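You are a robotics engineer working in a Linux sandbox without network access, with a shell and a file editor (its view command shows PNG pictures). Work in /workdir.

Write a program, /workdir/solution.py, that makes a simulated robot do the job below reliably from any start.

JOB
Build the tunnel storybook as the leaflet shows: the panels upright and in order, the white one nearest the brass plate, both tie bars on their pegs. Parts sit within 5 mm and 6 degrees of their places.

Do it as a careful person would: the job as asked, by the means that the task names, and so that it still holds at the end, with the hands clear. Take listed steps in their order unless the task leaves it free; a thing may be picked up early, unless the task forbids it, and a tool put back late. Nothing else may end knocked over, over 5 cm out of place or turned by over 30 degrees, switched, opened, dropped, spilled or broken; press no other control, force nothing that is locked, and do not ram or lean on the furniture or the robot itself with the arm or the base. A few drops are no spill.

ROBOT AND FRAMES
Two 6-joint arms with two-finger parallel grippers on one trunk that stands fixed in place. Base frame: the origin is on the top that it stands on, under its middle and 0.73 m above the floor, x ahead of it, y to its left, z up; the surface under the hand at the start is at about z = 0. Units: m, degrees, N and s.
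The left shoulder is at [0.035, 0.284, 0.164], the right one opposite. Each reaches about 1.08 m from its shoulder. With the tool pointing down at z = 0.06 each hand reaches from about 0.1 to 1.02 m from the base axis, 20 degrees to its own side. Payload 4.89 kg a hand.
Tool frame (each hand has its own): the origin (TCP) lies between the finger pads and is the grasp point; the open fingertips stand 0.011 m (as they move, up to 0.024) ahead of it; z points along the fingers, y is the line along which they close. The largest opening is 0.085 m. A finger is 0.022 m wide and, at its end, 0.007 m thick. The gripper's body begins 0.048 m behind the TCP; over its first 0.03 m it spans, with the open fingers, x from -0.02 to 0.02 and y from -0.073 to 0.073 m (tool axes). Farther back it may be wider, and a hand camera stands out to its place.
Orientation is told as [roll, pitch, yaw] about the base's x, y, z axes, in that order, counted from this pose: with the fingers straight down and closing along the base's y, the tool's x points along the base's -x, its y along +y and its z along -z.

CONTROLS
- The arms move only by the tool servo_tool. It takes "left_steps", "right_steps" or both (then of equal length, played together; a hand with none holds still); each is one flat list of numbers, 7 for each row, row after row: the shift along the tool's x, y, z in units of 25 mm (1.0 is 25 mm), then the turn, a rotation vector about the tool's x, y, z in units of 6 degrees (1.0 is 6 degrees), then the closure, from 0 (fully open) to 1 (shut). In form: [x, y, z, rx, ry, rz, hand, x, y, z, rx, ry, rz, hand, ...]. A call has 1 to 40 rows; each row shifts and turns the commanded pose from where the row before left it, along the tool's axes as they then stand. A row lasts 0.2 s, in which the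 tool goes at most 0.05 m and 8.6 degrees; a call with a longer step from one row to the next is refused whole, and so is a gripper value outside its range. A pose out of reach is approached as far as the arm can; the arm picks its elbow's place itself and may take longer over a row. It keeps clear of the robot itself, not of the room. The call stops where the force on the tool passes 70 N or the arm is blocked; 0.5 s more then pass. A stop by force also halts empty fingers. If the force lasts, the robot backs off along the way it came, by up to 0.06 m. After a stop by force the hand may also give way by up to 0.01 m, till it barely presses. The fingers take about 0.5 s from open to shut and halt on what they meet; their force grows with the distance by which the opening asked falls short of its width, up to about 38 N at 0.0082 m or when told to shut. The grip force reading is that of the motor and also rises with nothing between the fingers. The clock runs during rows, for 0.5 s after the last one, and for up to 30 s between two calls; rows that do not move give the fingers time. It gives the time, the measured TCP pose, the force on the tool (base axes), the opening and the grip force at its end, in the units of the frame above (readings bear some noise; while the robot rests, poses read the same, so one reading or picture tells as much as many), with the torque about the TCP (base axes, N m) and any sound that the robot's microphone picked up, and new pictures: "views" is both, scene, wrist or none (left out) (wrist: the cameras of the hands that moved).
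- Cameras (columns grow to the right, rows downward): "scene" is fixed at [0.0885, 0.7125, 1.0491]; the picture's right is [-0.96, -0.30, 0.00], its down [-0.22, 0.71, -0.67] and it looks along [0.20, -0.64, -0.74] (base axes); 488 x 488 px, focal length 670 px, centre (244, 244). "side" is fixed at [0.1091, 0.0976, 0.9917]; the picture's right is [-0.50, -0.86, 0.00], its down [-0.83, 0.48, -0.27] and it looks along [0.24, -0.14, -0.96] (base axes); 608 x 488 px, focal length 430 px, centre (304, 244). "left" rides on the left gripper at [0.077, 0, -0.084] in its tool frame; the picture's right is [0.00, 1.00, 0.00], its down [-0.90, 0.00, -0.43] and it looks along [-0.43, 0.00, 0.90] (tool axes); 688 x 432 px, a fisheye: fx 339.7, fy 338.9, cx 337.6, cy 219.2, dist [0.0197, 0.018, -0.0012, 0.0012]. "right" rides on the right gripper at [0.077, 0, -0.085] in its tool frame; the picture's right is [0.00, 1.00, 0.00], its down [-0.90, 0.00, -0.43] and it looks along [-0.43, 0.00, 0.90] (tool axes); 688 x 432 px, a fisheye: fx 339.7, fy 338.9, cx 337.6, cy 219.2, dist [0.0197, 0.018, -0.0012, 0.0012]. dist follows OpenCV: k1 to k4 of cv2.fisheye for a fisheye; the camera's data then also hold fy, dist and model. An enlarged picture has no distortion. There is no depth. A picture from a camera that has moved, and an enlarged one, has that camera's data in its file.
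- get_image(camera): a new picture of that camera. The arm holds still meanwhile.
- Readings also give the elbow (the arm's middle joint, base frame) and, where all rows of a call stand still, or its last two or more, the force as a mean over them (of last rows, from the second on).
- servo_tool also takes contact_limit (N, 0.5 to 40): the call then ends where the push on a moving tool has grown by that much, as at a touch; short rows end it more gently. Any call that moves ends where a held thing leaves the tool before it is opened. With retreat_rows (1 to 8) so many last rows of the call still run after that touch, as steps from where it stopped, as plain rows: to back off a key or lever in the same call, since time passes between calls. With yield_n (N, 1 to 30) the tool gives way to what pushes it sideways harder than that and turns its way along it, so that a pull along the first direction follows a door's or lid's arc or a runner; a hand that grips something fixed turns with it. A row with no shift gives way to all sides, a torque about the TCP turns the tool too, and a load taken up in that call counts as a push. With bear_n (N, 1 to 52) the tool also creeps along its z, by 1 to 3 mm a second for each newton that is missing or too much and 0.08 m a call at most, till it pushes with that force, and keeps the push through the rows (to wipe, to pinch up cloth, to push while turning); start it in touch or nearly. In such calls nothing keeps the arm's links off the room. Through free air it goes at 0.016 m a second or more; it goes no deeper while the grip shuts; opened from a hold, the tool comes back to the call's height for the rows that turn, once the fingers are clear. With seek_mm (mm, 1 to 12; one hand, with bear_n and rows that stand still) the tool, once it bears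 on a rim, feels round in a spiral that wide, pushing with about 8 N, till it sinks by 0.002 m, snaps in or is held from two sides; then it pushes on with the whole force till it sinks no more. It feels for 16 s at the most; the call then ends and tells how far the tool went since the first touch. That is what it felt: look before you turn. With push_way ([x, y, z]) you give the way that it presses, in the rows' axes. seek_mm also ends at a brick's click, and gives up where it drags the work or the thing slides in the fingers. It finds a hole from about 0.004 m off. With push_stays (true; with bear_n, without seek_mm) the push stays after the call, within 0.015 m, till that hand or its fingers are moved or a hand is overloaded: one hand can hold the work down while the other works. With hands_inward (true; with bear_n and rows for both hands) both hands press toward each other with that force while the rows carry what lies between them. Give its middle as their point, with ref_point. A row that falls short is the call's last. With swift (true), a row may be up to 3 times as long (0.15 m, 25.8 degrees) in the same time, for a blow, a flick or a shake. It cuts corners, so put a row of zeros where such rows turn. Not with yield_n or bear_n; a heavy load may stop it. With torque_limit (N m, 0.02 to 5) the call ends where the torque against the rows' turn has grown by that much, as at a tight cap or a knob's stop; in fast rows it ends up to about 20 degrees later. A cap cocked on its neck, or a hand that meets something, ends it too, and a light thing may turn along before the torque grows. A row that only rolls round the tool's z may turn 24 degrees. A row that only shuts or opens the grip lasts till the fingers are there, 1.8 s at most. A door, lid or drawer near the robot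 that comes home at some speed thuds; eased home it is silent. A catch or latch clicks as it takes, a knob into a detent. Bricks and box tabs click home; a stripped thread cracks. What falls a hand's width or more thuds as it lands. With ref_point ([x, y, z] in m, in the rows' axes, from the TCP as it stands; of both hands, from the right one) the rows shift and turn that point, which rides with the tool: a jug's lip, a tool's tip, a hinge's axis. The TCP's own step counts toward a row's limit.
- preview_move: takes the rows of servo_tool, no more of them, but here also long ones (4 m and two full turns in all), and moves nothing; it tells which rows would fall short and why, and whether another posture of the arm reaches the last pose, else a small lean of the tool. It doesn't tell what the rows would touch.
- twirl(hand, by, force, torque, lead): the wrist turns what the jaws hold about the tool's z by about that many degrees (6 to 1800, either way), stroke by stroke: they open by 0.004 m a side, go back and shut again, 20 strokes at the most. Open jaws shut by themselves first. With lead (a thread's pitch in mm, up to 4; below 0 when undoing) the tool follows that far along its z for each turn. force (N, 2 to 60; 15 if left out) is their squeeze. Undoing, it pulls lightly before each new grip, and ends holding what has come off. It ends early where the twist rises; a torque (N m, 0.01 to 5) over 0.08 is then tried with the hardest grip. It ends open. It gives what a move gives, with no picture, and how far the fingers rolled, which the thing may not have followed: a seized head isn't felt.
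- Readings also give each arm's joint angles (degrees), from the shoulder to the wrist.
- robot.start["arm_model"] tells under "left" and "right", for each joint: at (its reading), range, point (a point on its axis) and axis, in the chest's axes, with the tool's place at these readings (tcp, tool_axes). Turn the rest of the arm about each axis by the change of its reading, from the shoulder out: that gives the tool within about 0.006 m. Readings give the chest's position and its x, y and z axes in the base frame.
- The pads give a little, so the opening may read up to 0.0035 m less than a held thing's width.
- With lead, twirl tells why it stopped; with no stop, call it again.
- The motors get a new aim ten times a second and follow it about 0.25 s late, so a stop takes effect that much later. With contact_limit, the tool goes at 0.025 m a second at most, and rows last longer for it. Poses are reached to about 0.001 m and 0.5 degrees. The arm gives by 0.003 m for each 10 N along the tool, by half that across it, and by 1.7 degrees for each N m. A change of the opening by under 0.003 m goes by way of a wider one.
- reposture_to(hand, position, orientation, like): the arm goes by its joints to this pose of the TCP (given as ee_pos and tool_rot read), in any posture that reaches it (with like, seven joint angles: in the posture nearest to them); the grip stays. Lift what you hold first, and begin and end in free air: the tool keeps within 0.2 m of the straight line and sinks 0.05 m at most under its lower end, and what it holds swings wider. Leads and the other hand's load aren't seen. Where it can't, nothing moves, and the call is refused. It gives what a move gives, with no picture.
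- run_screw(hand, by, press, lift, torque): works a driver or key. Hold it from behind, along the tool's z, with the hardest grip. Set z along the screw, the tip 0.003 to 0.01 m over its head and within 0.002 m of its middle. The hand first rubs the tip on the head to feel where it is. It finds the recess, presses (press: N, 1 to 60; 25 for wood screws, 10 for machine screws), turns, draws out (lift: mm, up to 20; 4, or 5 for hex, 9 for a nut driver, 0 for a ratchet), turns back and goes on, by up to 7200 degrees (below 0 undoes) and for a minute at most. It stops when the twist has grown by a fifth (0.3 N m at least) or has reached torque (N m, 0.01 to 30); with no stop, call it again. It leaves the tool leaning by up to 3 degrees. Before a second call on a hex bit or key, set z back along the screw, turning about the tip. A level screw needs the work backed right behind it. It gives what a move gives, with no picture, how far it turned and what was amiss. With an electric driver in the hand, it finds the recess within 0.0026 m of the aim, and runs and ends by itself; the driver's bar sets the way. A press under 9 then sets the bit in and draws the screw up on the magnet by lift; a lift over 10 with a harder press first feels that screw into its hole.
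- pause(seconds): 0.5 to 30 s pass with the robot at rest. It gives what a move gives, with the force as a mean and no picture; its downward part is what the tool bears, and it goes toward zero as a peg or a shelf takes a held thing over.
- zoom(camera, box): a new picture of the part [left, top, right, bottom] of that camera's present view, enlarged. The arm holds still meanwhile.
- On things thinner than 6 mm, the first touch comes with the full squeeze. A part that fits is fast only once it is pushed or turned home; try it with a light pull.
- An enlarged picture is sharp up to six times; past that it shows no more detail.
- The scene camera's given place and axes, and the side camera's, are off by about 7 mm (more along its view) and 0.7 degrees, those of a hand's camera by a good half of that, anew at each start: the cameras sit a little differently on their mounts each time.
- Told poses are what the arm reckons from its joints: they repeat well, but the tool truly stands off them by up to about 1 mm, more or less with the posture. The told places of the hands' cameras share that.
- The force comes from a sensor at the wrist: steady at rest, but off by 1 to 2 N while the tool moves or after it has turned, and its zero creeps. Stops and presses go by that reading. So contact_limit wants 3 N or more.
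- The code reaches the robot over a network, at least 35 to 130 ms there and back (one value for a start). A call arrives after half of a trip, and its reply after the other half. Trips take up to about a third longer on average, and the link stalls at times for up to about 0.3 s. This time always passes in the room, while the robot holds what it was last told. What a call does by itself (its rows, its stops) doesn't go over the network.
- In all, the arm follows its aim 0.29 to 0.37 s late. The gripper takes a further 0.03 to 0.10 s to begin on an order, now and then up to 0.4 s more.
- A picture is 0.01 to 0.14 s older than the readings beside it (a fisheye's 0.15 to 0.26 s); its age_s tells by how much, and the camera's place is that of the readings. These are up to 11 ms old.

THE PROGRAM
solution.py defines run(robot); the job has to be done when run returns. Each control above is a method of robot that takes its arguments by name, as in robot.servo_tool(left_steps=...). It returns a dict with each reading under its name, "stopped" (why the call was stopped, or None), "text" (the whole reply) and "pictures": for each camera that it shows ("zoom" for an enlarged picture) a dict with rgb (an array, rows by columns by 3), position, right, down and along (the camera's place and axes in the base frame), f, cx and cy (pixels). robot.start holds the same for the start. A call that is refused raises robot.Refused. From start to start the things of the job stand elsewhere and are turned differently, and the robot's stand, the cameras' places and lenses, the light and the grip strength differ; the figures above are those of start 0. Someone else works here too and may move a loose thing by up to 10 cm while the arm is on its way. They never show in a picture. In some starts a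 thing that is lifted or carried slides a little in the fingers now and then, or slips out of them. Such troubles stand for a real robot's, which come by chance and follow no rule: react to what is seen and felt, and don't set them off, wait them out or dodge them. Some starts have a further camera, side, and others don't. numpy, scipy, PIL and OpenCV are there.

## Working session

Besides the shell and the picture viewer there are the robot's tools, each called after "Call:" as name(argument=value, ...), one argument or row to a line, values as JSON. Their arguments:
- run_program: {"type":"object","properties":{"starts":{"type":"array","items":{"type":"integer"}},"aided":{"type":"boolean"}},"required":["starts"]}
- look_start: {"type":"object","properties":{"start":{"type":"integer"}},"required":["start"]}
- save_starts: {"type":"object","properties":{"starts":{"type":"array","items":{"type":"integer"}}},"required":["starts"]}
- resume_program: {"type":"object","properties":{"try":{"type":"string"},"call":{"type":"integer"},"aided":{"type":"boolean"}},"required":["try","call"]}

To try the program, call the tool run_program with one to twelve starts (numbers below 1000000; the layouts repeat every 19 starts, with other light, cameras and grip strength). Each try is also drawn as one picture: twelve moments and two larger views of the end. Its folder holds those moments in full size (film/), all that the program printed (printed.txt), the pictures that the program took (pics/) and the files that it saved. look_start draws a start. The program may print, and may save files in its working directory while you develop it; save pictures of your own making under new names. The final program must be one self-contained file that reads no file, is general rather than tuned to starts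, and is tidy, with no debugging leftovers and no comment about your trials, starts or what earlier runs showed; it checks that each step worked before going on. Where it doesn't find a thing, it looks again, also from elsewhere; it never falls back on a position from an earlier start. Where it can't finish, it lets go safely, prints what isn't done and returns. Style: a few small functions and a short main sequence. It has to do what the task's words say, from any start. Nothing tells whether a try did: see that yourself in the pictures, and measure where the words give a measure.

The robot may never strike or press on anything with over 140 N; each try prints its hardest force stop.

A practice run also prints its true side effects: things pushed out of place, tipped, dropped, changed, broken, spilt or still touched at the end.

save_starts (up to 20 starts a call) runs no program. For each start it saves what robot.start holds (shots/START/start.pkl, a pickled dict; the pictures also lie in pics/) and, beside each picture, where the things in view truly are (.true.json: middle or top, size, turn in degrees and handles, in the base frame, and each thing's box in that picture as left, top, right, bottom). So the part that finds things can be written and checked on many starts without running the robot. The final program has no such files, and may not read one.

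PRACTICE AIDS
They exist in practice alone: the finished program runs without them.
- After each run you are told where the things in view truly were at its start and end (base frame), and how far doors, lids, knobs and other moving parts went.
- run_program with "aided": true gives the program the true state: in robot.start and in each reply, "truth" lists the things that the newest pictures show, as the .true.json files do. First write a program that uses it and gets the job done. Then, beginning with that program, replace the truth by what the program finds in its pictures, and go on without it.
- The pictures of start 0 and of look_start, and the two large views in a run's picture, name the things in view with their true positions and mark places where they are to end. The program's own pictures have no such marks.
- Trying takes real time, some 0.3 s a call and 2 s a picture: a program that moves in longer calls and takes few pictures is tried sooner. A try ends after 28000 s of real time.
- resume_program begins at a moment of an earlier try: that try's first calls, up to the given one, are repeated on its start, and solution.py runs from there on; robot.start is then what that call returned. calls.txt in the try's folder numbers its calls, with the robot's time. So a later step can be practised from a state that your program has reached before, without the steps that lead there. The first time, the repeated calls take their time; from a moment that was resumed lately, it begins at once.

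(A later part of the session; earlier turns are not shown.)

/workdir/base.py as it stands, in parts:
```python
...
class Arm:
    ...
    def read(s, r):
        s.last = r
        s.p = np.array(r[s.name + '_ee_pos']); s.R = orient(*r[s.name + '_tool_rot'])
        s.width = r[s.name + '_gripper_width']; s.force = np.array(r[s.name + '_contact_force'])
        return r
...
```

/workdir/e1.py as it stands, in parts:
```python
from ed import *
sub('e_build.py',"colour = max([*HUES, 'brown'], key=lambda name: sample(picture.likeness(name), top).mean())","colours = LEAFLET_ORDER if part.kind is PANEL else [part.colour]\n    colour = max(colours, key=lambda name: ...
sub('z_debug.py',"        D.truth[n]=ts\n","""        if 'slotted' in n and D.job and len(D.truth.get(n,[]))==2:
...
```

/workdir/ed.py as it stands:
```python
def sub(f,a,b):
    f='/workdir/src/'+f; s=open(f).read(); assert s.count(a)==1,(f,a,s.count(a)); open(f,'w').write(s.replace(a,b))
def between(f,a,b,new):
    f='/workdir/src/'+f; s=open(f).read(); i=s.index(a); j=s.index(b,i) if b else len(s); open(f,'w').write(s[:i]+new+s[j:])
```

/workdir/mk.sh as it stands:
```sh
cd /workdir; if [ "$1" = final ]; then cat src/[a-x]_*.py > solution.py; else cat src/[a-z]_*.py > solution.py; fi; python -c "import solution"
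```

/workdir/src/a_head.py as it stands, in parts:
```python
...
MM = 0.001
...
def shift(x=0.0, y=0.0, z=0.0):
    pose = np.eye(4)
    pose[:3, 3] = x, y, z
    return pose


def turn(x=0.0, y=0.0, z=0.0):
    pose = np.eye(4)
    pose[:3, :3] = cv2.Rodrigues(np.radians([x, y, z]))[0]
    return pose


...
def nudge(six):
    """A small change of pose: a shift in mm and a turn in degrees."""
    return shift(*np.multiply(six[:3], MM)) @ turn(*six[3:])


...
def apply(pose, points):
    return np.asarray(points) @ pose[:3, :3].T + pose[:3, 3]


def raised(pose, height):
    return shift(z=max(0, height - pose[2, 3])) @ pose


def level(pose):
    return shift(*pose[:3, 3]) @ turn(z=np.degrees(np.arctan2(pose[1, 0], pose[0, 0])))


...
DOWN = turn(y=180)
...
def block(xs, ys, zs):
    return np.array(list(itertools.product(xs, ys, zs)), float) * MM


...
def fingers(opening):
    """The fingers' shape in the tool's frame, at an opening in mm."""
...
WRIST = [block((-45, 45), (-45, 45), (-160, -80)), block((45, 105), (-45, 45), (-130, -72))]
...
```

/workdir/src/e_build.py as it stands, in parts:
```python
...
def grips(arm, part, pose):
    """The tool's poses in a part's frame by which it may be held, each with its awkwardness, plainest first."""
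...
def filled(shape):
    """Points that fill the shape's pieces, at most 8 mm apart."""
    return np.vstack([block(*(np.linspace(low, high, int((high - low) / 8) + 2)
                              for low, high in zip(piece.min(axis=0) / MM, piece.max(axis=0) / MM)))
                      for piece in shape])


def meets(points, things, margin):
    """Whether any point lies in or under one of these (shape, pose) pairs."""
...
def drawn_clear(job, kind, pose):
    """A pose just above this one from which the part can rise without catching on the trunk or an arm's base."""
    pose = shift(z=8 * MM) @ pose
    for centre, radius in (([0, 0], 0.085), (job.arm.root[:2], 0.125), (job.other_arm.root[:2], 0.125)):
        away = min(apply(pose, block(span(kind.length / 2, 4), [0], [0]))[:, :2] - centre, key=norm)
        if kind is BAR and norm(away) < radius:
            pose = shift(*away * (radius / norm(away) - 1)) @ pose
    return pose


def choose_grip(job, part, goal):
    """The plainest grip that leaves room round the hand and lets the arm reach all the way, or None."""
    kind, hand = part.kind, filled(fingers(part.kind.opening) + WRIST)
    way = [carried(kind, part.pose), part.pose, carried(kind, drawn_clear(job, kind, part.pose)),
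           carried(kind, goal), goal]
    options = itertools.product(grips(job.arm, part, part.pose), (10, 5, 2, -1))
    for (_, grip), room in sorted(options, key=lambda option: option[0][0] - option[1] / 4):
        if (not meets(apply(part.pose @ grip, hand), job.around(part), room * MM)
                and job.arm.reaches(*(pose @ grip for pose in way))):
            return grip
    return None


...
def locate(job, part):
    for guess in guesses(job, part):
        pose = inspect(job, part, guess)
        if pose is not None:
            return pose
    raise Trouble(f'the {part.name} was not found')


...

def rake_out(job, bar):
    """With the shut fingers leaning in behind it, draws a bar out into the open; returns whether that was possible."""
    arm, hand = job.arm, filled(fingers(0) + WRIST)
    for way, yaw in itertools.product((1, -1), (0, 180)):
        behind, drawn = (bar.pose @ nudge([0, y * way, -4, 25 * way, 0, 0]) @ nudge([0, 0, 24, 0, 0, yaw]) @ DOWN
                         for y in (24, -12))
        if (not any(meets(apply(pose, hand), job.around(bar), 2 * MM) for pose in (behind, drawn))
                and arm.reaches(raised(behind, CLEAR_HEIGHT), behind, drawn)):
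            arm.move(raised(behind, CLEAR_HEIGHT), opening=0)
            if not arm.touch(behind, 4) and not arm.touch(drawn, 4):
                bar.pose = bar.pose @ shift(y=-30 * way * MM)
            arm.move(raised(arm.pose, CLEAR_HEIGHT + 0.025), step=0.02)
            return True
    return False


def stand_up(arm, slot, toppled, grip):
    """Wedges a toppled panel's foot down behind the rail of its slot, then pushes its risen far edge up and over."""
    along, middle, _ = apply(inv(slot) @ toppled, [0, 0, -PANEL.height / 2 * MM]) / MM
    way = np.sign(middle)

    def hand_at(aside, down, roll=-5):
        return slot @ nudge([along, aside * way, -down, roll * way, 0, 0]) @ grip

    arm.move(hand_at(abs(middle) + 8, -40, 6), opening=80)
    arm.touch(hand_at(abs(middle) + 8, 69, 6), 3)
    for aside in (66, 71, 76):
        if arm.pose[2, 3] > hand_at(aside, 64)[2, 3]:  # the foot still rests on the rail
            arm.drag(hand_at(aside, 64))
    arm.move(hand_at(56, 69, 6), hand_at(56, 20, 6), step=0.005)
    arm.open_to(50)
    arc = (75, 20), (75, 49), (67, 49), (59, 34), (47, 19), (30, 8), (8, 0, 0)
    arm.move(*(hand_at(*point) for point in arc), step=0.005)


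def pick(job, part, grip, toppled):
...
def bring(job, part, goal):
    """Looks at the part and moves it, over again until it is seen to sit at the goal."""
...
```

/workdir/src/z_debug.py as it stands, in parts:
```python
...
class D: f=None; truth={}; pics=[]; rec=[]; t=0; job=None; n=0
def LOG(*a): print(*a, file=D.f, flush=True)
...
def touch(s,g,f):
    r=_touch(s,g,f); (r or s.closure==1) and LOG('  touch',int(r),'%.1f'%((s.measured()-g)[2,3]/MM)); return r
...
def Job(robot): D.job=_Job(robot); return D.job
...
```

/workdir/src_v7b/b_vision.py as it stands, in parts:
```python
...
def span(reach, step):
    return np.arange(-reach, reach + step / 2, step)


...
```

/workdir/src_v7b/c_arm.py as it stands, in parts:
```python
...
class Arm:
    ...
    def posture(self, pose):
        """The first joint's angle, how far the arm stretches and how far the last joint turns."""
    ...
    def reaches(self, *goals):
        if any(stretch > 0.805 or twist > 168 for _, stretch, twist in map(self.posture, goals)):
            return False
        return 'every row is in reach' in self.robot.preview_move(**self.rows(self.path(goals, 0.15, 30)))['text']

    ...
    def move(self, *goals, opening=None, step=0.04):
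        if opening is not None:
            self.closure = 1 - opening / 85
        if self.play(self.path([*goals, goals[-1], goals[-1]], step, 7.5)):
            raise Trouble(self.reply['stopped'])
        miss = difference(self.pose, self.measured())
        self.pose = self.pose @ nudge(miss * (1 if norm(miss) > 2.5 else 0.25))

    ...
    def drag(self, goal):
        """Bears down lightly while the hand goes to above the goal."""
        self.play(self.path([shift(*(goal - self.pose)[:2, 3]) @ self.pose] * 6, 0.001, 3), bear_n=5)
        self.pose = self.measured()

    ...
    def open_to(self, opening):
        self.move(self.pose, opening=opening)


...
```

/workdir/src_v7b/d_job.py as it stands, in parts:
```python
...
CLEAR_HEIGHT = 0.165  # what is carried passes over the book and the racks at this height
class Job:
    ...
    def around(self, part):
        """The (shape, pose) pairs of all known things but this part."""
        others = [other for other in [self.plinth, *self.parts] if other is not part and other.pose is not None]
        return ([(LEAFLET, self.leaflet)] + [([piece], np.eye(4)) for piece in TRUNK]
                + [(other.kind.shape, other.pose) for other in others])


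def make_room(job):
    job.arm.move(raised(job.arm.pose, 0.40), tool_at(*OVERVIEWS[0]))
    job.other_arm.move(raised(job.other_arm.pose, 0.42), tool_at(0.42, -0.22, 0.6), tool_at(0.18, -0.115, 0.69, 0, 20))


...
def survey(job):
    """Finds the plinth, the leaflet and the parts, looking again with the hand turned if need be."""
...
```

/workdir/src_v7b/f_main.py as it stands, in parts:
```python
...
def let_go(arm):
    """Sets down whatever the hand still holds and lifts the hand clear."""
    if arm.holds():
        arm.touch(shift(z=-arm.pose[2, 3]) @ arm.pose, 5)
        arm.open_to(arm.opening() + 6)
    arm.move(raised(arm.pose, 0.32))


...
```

```bash
cd /workdir && python - <<'E'
from ed import *
s=open('src/e_build.py').read()
a=s.index('def rake_out'); b=s.index('def stand_up(')
s=s[:a]+'''def rake_out(job, bar):
    """With the shut fingers leaning in behind it, draws one end of a bar into the open; returns whether they could."""
    arm, hand = job.arm, filled(fingers(0) + WRIST)
    for end, way, yaw in itertools.product((55, -55), (1, -1), (0, 180)):
        behind, drawn = (bar.pose @ nudge([end, y * way, -4, 25 * way, 0, 0]) @ nudge([0, 0, 24, 0, 0, yaw]) @ DOWN
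                         for y in (24, -22))
        if (not any(meets(apply(pose, hand), job.around(bar), 2 * MM) for pose in (behind, drawn))
                and arm.reaches(raised(behind, CLEAR_HEIGHT), behind, drawn)):
            arm.move(raised(behind, CLEAR_HEIGHT), opening=0)
            if not arm.touch(behind, 4):
                arm.touch(drawn, 4)
            arm.move(raised(arm.pose, CLEAR_HEIGHT + 0.025), step=0.02)
            bar.pose = None
            return True
    return False


'''+s[b:]
open('src/e_build.py','w').write(s)
sub('e_build.py',"""    options = itertools.product(grips(job.arm, part, part.pose), (10, 5, 2, -1))
""","""    options, tried = itertools.product(grips(job.arm, part, part.pose), (10, 5, 2, -1)), set()
""")
sub('e_build.py',"""        if (not meets(apply(part.pose @ grip, hand), job.around(part), room * MM)
                and job.arm.reaches(*(pose @ grip for pose in way))):
            return grip
""","""        if grip.tobytes() not in tried and not meets(apply(part.pose @ grip, hand), job.around(part), room * MM):
            tried.add(grip.tobytes())
            if job.arm.reaches(*(pose @ grip for pose in way)):
                return grip
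""")
E
cat > src/y_test.py <<'E'
def run(robot):
    job=Job(robot); make_room(job); survey(job); arm=job.arm
    bar=min(job.parts[-2:],key=lambda p:p.pose[1,3]); home=level(locate(job,bar))
    for x,y,yaw in ((56,-262,-18),(60,-280,0),(85,-292,12),(40,-262,-20)):
        try:
            bar.pose=level(locate(job,bar)); grip=choose_grip(job,bar,home); pick(job,bar,grip,None); D.part=None
            flip=turn(z=0 if bar.pose[0,0]>0 else 180)
            spot=nudge([x,y,10,0,0,yaw]); a=spot@nudge([0,0,3,-25,0,0])@flip@grip
            b=spot@nudge([0,40,8,-25,0,0])@flip@grip
            arm.move(raised(b,.2),b); LOG('staged',arm.touch(a,4)); arm.open_to(26); arm.move(arm.pose@shift(z=-.04),raised(b,.19))
            bar.pose=spot
            bring(job,bar,home); print('fetched',x,y)
        except Trouble as t: print('!',t); break
    let_go(job.arm)
E
cp src/y_test.py y_rake.txt; sh mk.sh
```

```text
(no output)
```

Call:
run_program(
  starts=[16],
  aided=true,
)

```text
start 16: the program ran to its end; ended at 126 s after 159 calls; force stops 0; side effects: none; picture: runs/073_start16/film.png
truly, at the start (base frame, m): black pleated side middle [0.431, 0.191, 0.069], turned -164.0 degrees; black pleated side middle [0.433, -0.35, 0.069], turned 166.0 degrees; white painted panel middle [0.342, -0.326, 0.051], turned -104.0 degrees; green painted panel middle [0.253, 0.141, 0.051], turned -74.0 degrees; yellow painted panel middle [0.254, -0.304, 0.051], turned -104.0 degrees; teal painted panel middle [0.383, 0.178, 0.051], turned -74.0 degrees; pink painted panel middle [0.385, -0.337, 0.051], turned -104.0 degrees; blue painted panel middle [0.297, 0.154, 0.051], turned -74.0 degrees; red painted panel middle [0.298, -0.315, 0.051], turned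 -104.0 degrees; orange painted panel middle [0.34, 0.166, 0.051], turned -74.0 degrees; dark tie bar middle [0.191, -0.019, 0.005], turned -124.0 degrees; dark tie bar middle [0.145, -0.186, 0.005], turned 175.0 degrees; storybook leaflet middle [0.605, -0.14, 0.133], turned -93.0 degrees; slotted rack middle [0.349, -0.328, 0.01], turned -104.0 degrees; dark wooden plinth middle [0.34, -0.062, 0.019], turned -90.0 degrees; brown front cover middle [0.49, 0.442, 0.014], turned -90.0 degrees
truly, at the end (base frame, m): black pleated side middle [0.431, 0.191, 0.069], turned -164.0 degrees; black pleated side middle [0.433, -0.35, 0.069], turned 166.0 degrees; white painted panel middle [0.342, -0.326, 0.051], turned -104.0 degrees; green painted panel middle [0.253, 0.141, 0.051], turned -74.0 degrees; yellow painted panel middle [0.254, -0.304, 0.051], turned -104.0 degrees; teal painted panel middle [0.383, 0.178, 0.051], turned -74.0 degrees; pink painted panel middle [0.385, -0.337, 0.051], turned -104.0 degrees; blue painted panel middle [0.297, 0.154, 0.051], turned -74.0 degrees; red painted panel middle [0.298, -0.315, 0.051], turned -104.0 degrees; orange painted panel middle [0.34, 0.166, 0.051], turned -74.0 degrees; dark tie bar middle [0.191, -0.019, 0.005], turned -124.0 degrees; dark tie bar middle [0.056, -0.261, 0.005], turned 162.0 degrees; slotted rack middle [0.349, -0.328, 0.01], turned -104.0 degrees; dark wooden plinth middle [0.34, -0.062, 0.019], turned -90.0 degrees
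! the hand cannot get at the front tie bar
```

```bash
cd /workdir && grep -v -e rough -e fine -e cand runs/073_start16/o.txt | cut -c1-200 | head -70
```

```text
 calib [-1.3  3.4 -5.9  0.1 -0.   0.1] [ 0.4 -1.4  0.2  0.   0. ] hue 0.14 -0.24
  seen 37 [-0.2  0.7  0.   0.4  0. ]
  seen 40 [-0.2  0.8  0.   0.4  0. ]
  grip [-0. -0.  1.]
  touch 1 -0.6
  touch 1 0.7
staged True
# 50 front tie bar
  seen 53 [ 0.7 -0.6  0.   0.5  0. ]
  NOGRIP
END calls 159 t 125.8 real 529 cpu 44
```

```bash
cd /workdir && python - <<'E'
from ed import *
s=open('src/e_build.py').read()
a=s.index('def rake_out'); b=s.index('def stand_up(')
s=s[:a]+'''def drag_out(job, bar):
    """With the shut fingers leaning in on it, drags one end of a bar into the open; returns whether they could."""
    arm, hand = job.arm, filled(fingers(0) + WRIST)
    for end, way, yaw in itertools.product((60, -60), (1, -1), (0, 180)):
        pressed, dragged = (bar.pose @ nudge([end, y * way, -3, 25 * way, 0, 0]) @ nudge([0, 0, 24, 0, 0, yaw]) @ DOWN
                            for y in (5, -35))
        if (not any(meets(apply(pose, hand), job.around(bar), 2 * MM) for pose in (pressed, dragged))
                and arm.reaches(raised(pressed, CLEAR_HEIGHT), pressed, dragged)):
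            arm.move(raised(pressed, CLEAR_HEIGHT), opening=0)
            if arm.touch(pressed, 3):
                arm.drag(dragged)
            arm.move(raised(arm.pose, CLEAR_HEIGHT + 0.025), step=0.02)
            bar.pose = None
            return True
    return False


'''+s[b:]
open('src/e_build.py','w').write(s.replace('rake_out','drag_out'))
E
sh mk.sh
```

```text
(no output)
```

Call:
run_program(
  starts=[16],
  aided=true,
)

```text
start 16: the program ran to its end; ended at 766 s after 836 calls; force stops 0; side effects: none; picture: runs/074_start16/film.png
truly, at the start (base frame, m): black pleated side middle [0.431, 0.191, 0.069], turned -164.0 degrees; black pleated side middle [0.433, -0.35, 0.069], turned 166.0 degrees; white painted panel middle [0.342, -0.326, 0.051], turned -104.0 degrees; green painted panel middle [0.253, 0.141, 0.051], turned -74.0 degrees; yellow painted panel middle [0.254, -0.304, 0.051], turned -104.0 degrees; teal painted panel middle [0.383, 0.178, 0.051], turned -74.0 degrees; pink painted panel middle [0.385, -0.337, 0.051], turned -104.0 degrees; blue painted panel middle [0.297, 0.154, 0.051], turned -74.0 degrees; red painted panel middle [0.298, -0.315, 0.051], turned -104.0 degrees; orange painted panel middle [0.34, 0.166, 0.051], turned -74.0 degrees; dark tie bar middle [0.191, -0.019, 0.005], turned -124.0 degrees; dark tie bar middle [0.145, -0.186, 0.005], turned 175.0 degrees; storybook leaflet middle [0.605, -0.14, 0.133], turned -93.0 degrees; slotted rack middle [0.349, -0.328, 0.01], turned -104.0 degrees; dark wooden plinth middle [0.34, -0.062, 0.019], turned -90.0 degrees; brown front cover middle [0.49, 0.442, 0.014], turned -90.0 degrees
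truly, at the end (base frame, m): black pleated side middle [0.431, 0.191, 0.069], turned -164.0 degrees; black pleated side middle [0.433, -0.35, 0.069], turned 166.0 degrees; white painted panel middle [0.342, -0.326, 0.051], turned -104.0 degrees; green painted panel middle [0.253, 0.141, 0.051], turned -74.0 degrees; yellow painted panel middle [0.254, -0.304, 0.051], turned -104.0 degrees; teal painted panel middle [0.383, 0.178, 0.051], turned -74.0 degrees; pink painted panel middle [0.385, -0.337, 0.051], turned -104.0 degrees; blue painted panel middle [0.297, 0.154, 0.051], turned -74.0 degrees; red painted panel middle [0.298, -0.315, 0.051], turned -104.0 degrees; orange painted panel middle [0.34, 0.166, 0.051], turned -74.0 degrees; dark tie bar middle [0.145, -0.186, 0.005], turned -4.0 degrees; dark tie bar middle [0.041, -0.259, 0.005], turned -21.0 degrees; dark wooden plinth middle [0.34, -0.062, 0.019], turned -90.0 degrees; slotted rack middle [0.349, -0.328, 0.01], turned -104.0 degrees
fetched 56 -262
fetched 60 -280
front tie bar: it does not sit squarely in the fingers
front tie bar: it does not sit squarely in the fingers
fetched 85 -292
fetched 40 -262
```

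```bash
cd /workdir && grep -v -e rough -e fine -e cand runs/074_start16/o.txt | cut -c1-200 | head -90
```

```text
 calib [-1.2  3.2 -6.1  0.1 -0.   0.1] [ 0.4 -1.3  0.2  0.   0. ] hue 0.14 -0.24
  seen 37 [-0.3  0.9  0.1  0.4  0. ]
  seen 40 [-0.2  0.9  0.1  0.4  0. ]
  grip [-0. -0.  1.]
  touch 1 0.8
staged True
# 50 front tie bar
   STOP 52 stopped in row 5 (left hand): the arm was blocked (arm near the other arm); the commanded pose is now the measured one
  seen 58 [ 0.7 -0.6  0.1  0.2  0. ]
  NOGRIP
  touch 1 4.7
  seen 184 [-0.1  0.5  0.1  0.3  0. ]
  grip [-0.  8.  1.]
  held 195 [-2.4  0.9  0. ] err [-0.3  0.3  0.4  0.1  1. ]
  touch 1 10.6
  seen 202 [-0.   0.8  0.1  0.   0. ]
  seen 205 [-0.1  0.7  0.2  0.   0. ]
  grip [-0. -0.  1.]
  touch 1 5.8
staged True
  MOVED 214 dark tie bar [[0.191, -0.019, 0.005], [0.06, -0.267, 0.015]] -> [0.058, -0.275, 0.005] 176.0 0
# 215 front tie bar
  seen 220 [ 0.3 -0.6  0.1 -0.2  0. ]
  NOGRIP
  touch 1 4.4
  seen 346 [-0.1  0.7  0.  -0.2  0. ]
  grip [-0. 16.  1.]
  held 365 [0.9 0.7 0. ] err [-0.7  0.4  0.3  0.2  0. ]
  touch 1 10.4
  seen 372 [-0.3  0.6  0.1  0.3  0. ]
  seen 375 [-0.2  1.1  0.1  0.3  0. ]
  grip [-0. -0.  1.]
  touch 1 3.6
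staged True
  MOVED 384 dark tie bar [[0.191, -0.019, 0.005], [0.08, -0.261, 0.013]] -> [0.08, -0.268, 0.005] -165.0 0
# 385 front tie bar
  seen 391 [-0.1 -0.7  0.1  0.1  0. ]
  grip [34. -0.  1.]
  SLID 424 [  7.6  -0.1 -22.1  -1.  -40. ] w 14.1 z 0.220
  ! 427 held_pose it does not sit squarely in the fingers
  ! 427 put it does not sit squarely in the fingers
  touch 1 93.7
  MOVED 431 dark tie bar [[0.191, -0.019, 0.005], [0.088, -0.267, 0.052]] -> [0.103, -0.263, 0.005] -165.0 0
  seen 436 [ 0.1 -1.   0.1  0.4  0. ]
  grip [17. -0.  1.]
  SLID 451 [  0.9   0.5  -4.2  -0.3 -14. ] w 14.1 z 0.220
  ! 454 held_pose it does not sit squarely in the fingers
  ! 454 put it does not sit squarely in the fingers
  touch 1 208.5
  MOVED 457 dark tie bar [[0.191, -0.019, 0.005], [0.104, -0.263, 0.185]] -> [0.132, -0.268, 0.005] -163.0 0
   SOUND 457 heard: thud
  seen 461 [-0.1 -0.4  0.1 -0.4  0. ]
  grip [-0. -0.  1.]
  held 470 [ 0.1 -0.9  0. ] err [-0.8  0.3  0.7 -0.5  0. ]
  touch 1 10.4
  seen 477 [-0.4  1.2  0.1 -0.5  0. ]
  seen 480 [-0.2  1.4  0.1 -0.5  0. ]
  grip [-0. -0.  1.]
  touch 1 -1.0
  touch 1 0.8
staged True
# 490 front tie bar
   STOP 495 stopped in row 5 (left hand): the arm was blocked (arm near the other arm); the commanded pose is now the measured one
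  seen 589 None
  seen 703 None
  seen 794 None
  seen 800 None
  seen 819 [-0.3 -0.5  0.1  0.1  0. ]
  grip [-0. -0.  1.]
  held 828 [0.6 0.8 0. ] err [-0.3 -0.2  0.3  0.3  0. ]
  touch 1 10.5
  seen 835 [-1.   1.3  0.2 -0.3  0. ]
END calls 836 t 766.1 real 1873 cpu 170
```

```bash
cd /workdir && python - <<'E'
from ed import *
sub('e_build.py',"""    pose = shift(z=8 * MM) @ pose
    for centre, radius in (([0, 0], 0.085), (job.arm.root[:2], 0.125), (job.other_arm.root[:2], 0.125)):
        away = min(apply(pose, block(span(kind.length / 2, 4), [0], [0]))[:, :2] - centre, key=norm)
""","""    pose, parked = shift(z=8 * MM) @ pose, job.other_arm
    shoulder = parked.root + apply(turn(z=parked.posture(parked.pose)[0]), [0, 0.134, 0])
    for centre, radius in (([0, 0], 0.085), (job.arm.root, 0.125), (parked.root, 0.125), (shoulder, 0.11)):
        away = min(apply(pose, block(span(kind.length / 2, 4), [0], [0]))[:, :2] - centre[:2], key=norm)
""")
sub('y_test.py',"((56,-262,-18),(60,-280,0),(85,-292,12),(40,-262,-20))","((85,-292,12),(56,-254,-15))")
E
sh mk.sh
```

```text
(no output)
```

Call:
run_program(
  starts=[16],
  aided=true,
)

```text
start 16: the program ran to its end; ended at 237 s after 167 calls; force stops 0; side effects: none; picture: runs/075_start16/film.png
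truly, at the start (base frame, m): black pleated side middle [0.431, 0.191, 0.069], turned -164.0 degrees; black pleated side middle [0.433, -0.35, 0.069], turned 166.0 degrees; white painted panel middle [0.342, -0.326, 0.051], turned -104.0 degrees; green painted panel middle [0.253, 0.141, 0.051], turned -74.0 degrees; yellow painted panel middle [0.254, -0.304, 0.051], turned -104.0 degrees; teal painted panel middle [0.383, 0.178, 0.051], turned -74.0 degrees; pink painted panel middle [0.385, -0.337, 0.051], turned -104.0 degrees; blue painted panel middle [0.297, 0.154, 0.051], turned -74.0 degrees; red painted panel middle [0.298, -0.315, 0.051], turned -104.0 degrees; orange painted panel middle [0.34, 0.166, 0.051], turned -74.0 degrees; dark tie bar middle [0.191, -0.019, 0.005], turned -124.0 degrees; dark tie bar middle [0.145, -0.186, 0.005], turned 175.0 degrees; storybook leaflet middle [0.605, -0.14, 0.133], turned -93.0 degrees; slotted rack middle [0.349, -0.328, 0.01], turned -104.0 degrees; dark wooden plinth middle [0.34, -0.062, 0.019], turned -90.0 degrees; brown front cover middle [0.49, 0.442, 0.014], turned -90.0 degrees
truly, at the end (base frame, m): black pleated side middle [0.431, 0.191, 0.069], turned -164.0 degrees; black pleated side middle [0.433, -0.35, 0.069], turned 166.0 degrees; white painted panel middle [0.342, -0.326, 0.051], turned -104.0 degrees; green painted panel middle [0.253, 0.141, 0.051], turned -74.0 degrees; yellow painted panel middle [0.254, -0.304, 0.051], turned -104.0 degrees; teal painted panel middle [0.383, 0.178, 0.051], turned -74.0 degrees; pink painted panel middle [0.385, -0.337, 0.051], turned -104.0 degrees; blue painted panel middle [0.297, 0.154, 0.051], turned -74.0 degrees; red painted panel middle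 [0.298, -0.315, 0.051], turned -104.0 degrees; orange painted panel middle [0.34, 0.166, 0.051], turned -74.0 degrees; dark tie bar middle [0.191, -0.019, 0.005], turned -124.0 degrees; dark tie bar middle [0.146, -0.187, 0.005], turned 175.0 degrees; dark wooden plinth middle [0.34, -0.062, 0.019], turned -90.0 degrees; slotted rack middle [0.349, -0.328, 0.01], turned -104.0 degrees
fetched 85 -292
fetched 56 -254
```

```bash
cd /workdir && grep -v -e rough -e fine -e cand runs/075_start16/o.txt | cut -c1-200 | head -60
```

```text
 calib [-1.2  3.5 -6.2  0.1 -0.   0.1] [ 0.4 -1.2  0.5 -0.   0. ] hue 0.14 -0.24
  seen 37 [-0.2  0.8  0.1  0.4  0. ]
  seen 40 [-0.1  0.9  0.1  0.4  0. ]
  grip [-0. -0.  1.]
  touch 0 3.1
staged False
  MOVED 49 dark tie bar [[0.191, -0.019, 0.005], [0.082, -0.264, 0.013]] -> [0.082, -0.27, 0.005] -169.0 0
# 50 front tie bar
  seen 56 [-0.1 -1.2  0.1 -0.3  0. ]
  grip [34. -8.  1.]
  held 112 [1.8 1.6 0. ] err [-0.1 -0.1  1.6 -0.4  0. ]
  touch 1 11.4
  seen 119 [-0.   1.   0.2 -0.5  0. ]
  seen 122 [ 0.1  1.1  0.3 -0.4  0. ]
  grip [-0. -0.  1.]
  touch 1 0.6
staged True
# 132 front tie bar
  seen 135 [ 0.8 -0.7  0.1 -0.1  0. ]
  grip [17. -8. -1.]
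  held 159 [2.5 1.3 0. ] err [0.9 0.1 0.7 0.3 1. ]
  touch 1 11.1
  seen 166 [-0.4  1.   0.2  0.2  0. ]
END calls 167 t 236.5 real 400 cpu 38
```

```bash
cd /workdir && cp y_keep.txt src/y_test.py && sh mk.sh final && awk 'length>120' solution.py; wc -l solution.py; python -m pyflakes solution.py 2>&1 | head; cp solution.py old/final_v8.py; diff old/final_v7.py solution.py
```

```text
946 solution.py
python3.13: No module named pyflakes
3a4
> from contextlib import suppress
586c587
<     behind = (offset[..., 0] > 0.1) & (abs(offset[..., 1]) < 0.25)
---
>     behind = (offset[..., 0] > 0.13) & (abs(offset[..., 1]) < 0.13)
674,676c675,678
<     pose = shift(z=8 * MM) @ pose
<     for centre, radius in (([0, 0], 0.085), (job.arm.root[:2], 0.125), (job.other_arm.root[:2], 0.125)):
<         away = min(apply(pose, block(span(kind.length / 2, 4), [0], [0]))[:, :2] - centre, key=norm)
---
>     pose, parked = shift(z=8 * MM) @ pose, job.other_arm
>     shoulder = parked.root + apply(turn(z=parked.posture(parked.pose)[0]), [0, 0.134, 0])
>     for centre, radius in (([0, 0], 0.085), (job.arm.root, 0.125), (parked.root, 0.125), (shoulder, 0.11)):
>         away = min(apply(pose, block(span(kind.length / 2, 4), [0], [0]))[:, :2] - centre[:2], key=norm)
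683c685
<     """The plainest grip that leaves room round the hand and lets the arm reach all the way."""
---
>     """The plainest grip that leaves room round the hand and lets the arm reach all the way, or None."""
687c689
<     options = itertools.product(grips(job.arm, part, part.pose), (10, 5, 2, -1))
---
>     options, tried = itertools.product(grips(job.arm, part, part.pose), (10, 5, 2, -1)), set()
689,692c691,695
<         if (not meets(apply(part.pose @ grip, hand), job.around(part), room * MM)
<                 and job.arm.reaches(*(pose @ grip for pose in way))):
<             return grip
<     raise Trouble(f'the hand cannot get at the {part.name}')
---
>         if grip.tobytes() not in tried and not meets(apply(part.pose @ grip, hand), job.around(part), room * MM):
>             tried.add(grip.tobytes())
>             if job.arm.reaches(*(pose @ grip for pose in way)):
>                 return grip
>     return None
719,724c722,728
<         job.arm.move(view, opening=85)
<         picture = job.eye.close_up(apply(pose, np.vstack(part.kind.shape)), job.around(part))
<         for shape in shapes:
<             seen = recognise(picture, part, shape, level(pose))
<             if seen is not None:
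<                 return seen
---
>         with suppress(Trouble):  # a blocked way or a hidden part calls for the next view
>             job.arm.move(view, opening=85)
>             picture = job.eye.close_up(apply(pose, np.vstack(part.kind.shape)), job.around(part))
>             for shape in shapes:
>                 seen = recognise(picture, part, shape, level(pose))
>                 if seen is not None:
>                     return seen
780a785,801
> def drag_out(job, bar):
>     """With the shut fingers leaning in on it, drags one end of a bar into the open; returns whether they could."""
>     arm, hand = job.arm, filled(fingers(0) + WRIST)
>     for end, way, yaw in itertools.product((60, -60), (1, -1), (0, 180)):
>         pressed, dragged = (bar.pose @ nudge([end, y * way, -3, 25 * way, 0, 0]) @ nudge([0, 0, 24, 0, 0, yaw]) @ DOWN
>                             for y in (5, -35))
>         if (not any(meets(apply(pose, hand), job.around(bar), 2 * MM) for pose in (pressed, dragged))
>                 and arm.reaches(raised(pressed, CLEAR_HEIGHT), pressed, dragged)):
>             arm.move(raised(pressed, CLEAR_HEIGHT), opening=0)
>             if arm.touch(pressed, 3):
>                 arm.drag(dragged)
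>             arm.move(raised(arm.pose, CLEAR_HEIGHT + 0.025), step=0.02)
>             bar.pose = None
>             return True
>     return False
> 
> 
875a897,900
>         if grip is None:
>             if part.kind is BAR and drag_out(job, part):
>                 continue
>             raise Trouble(f'the hand cannot get at the {part.name}')
```

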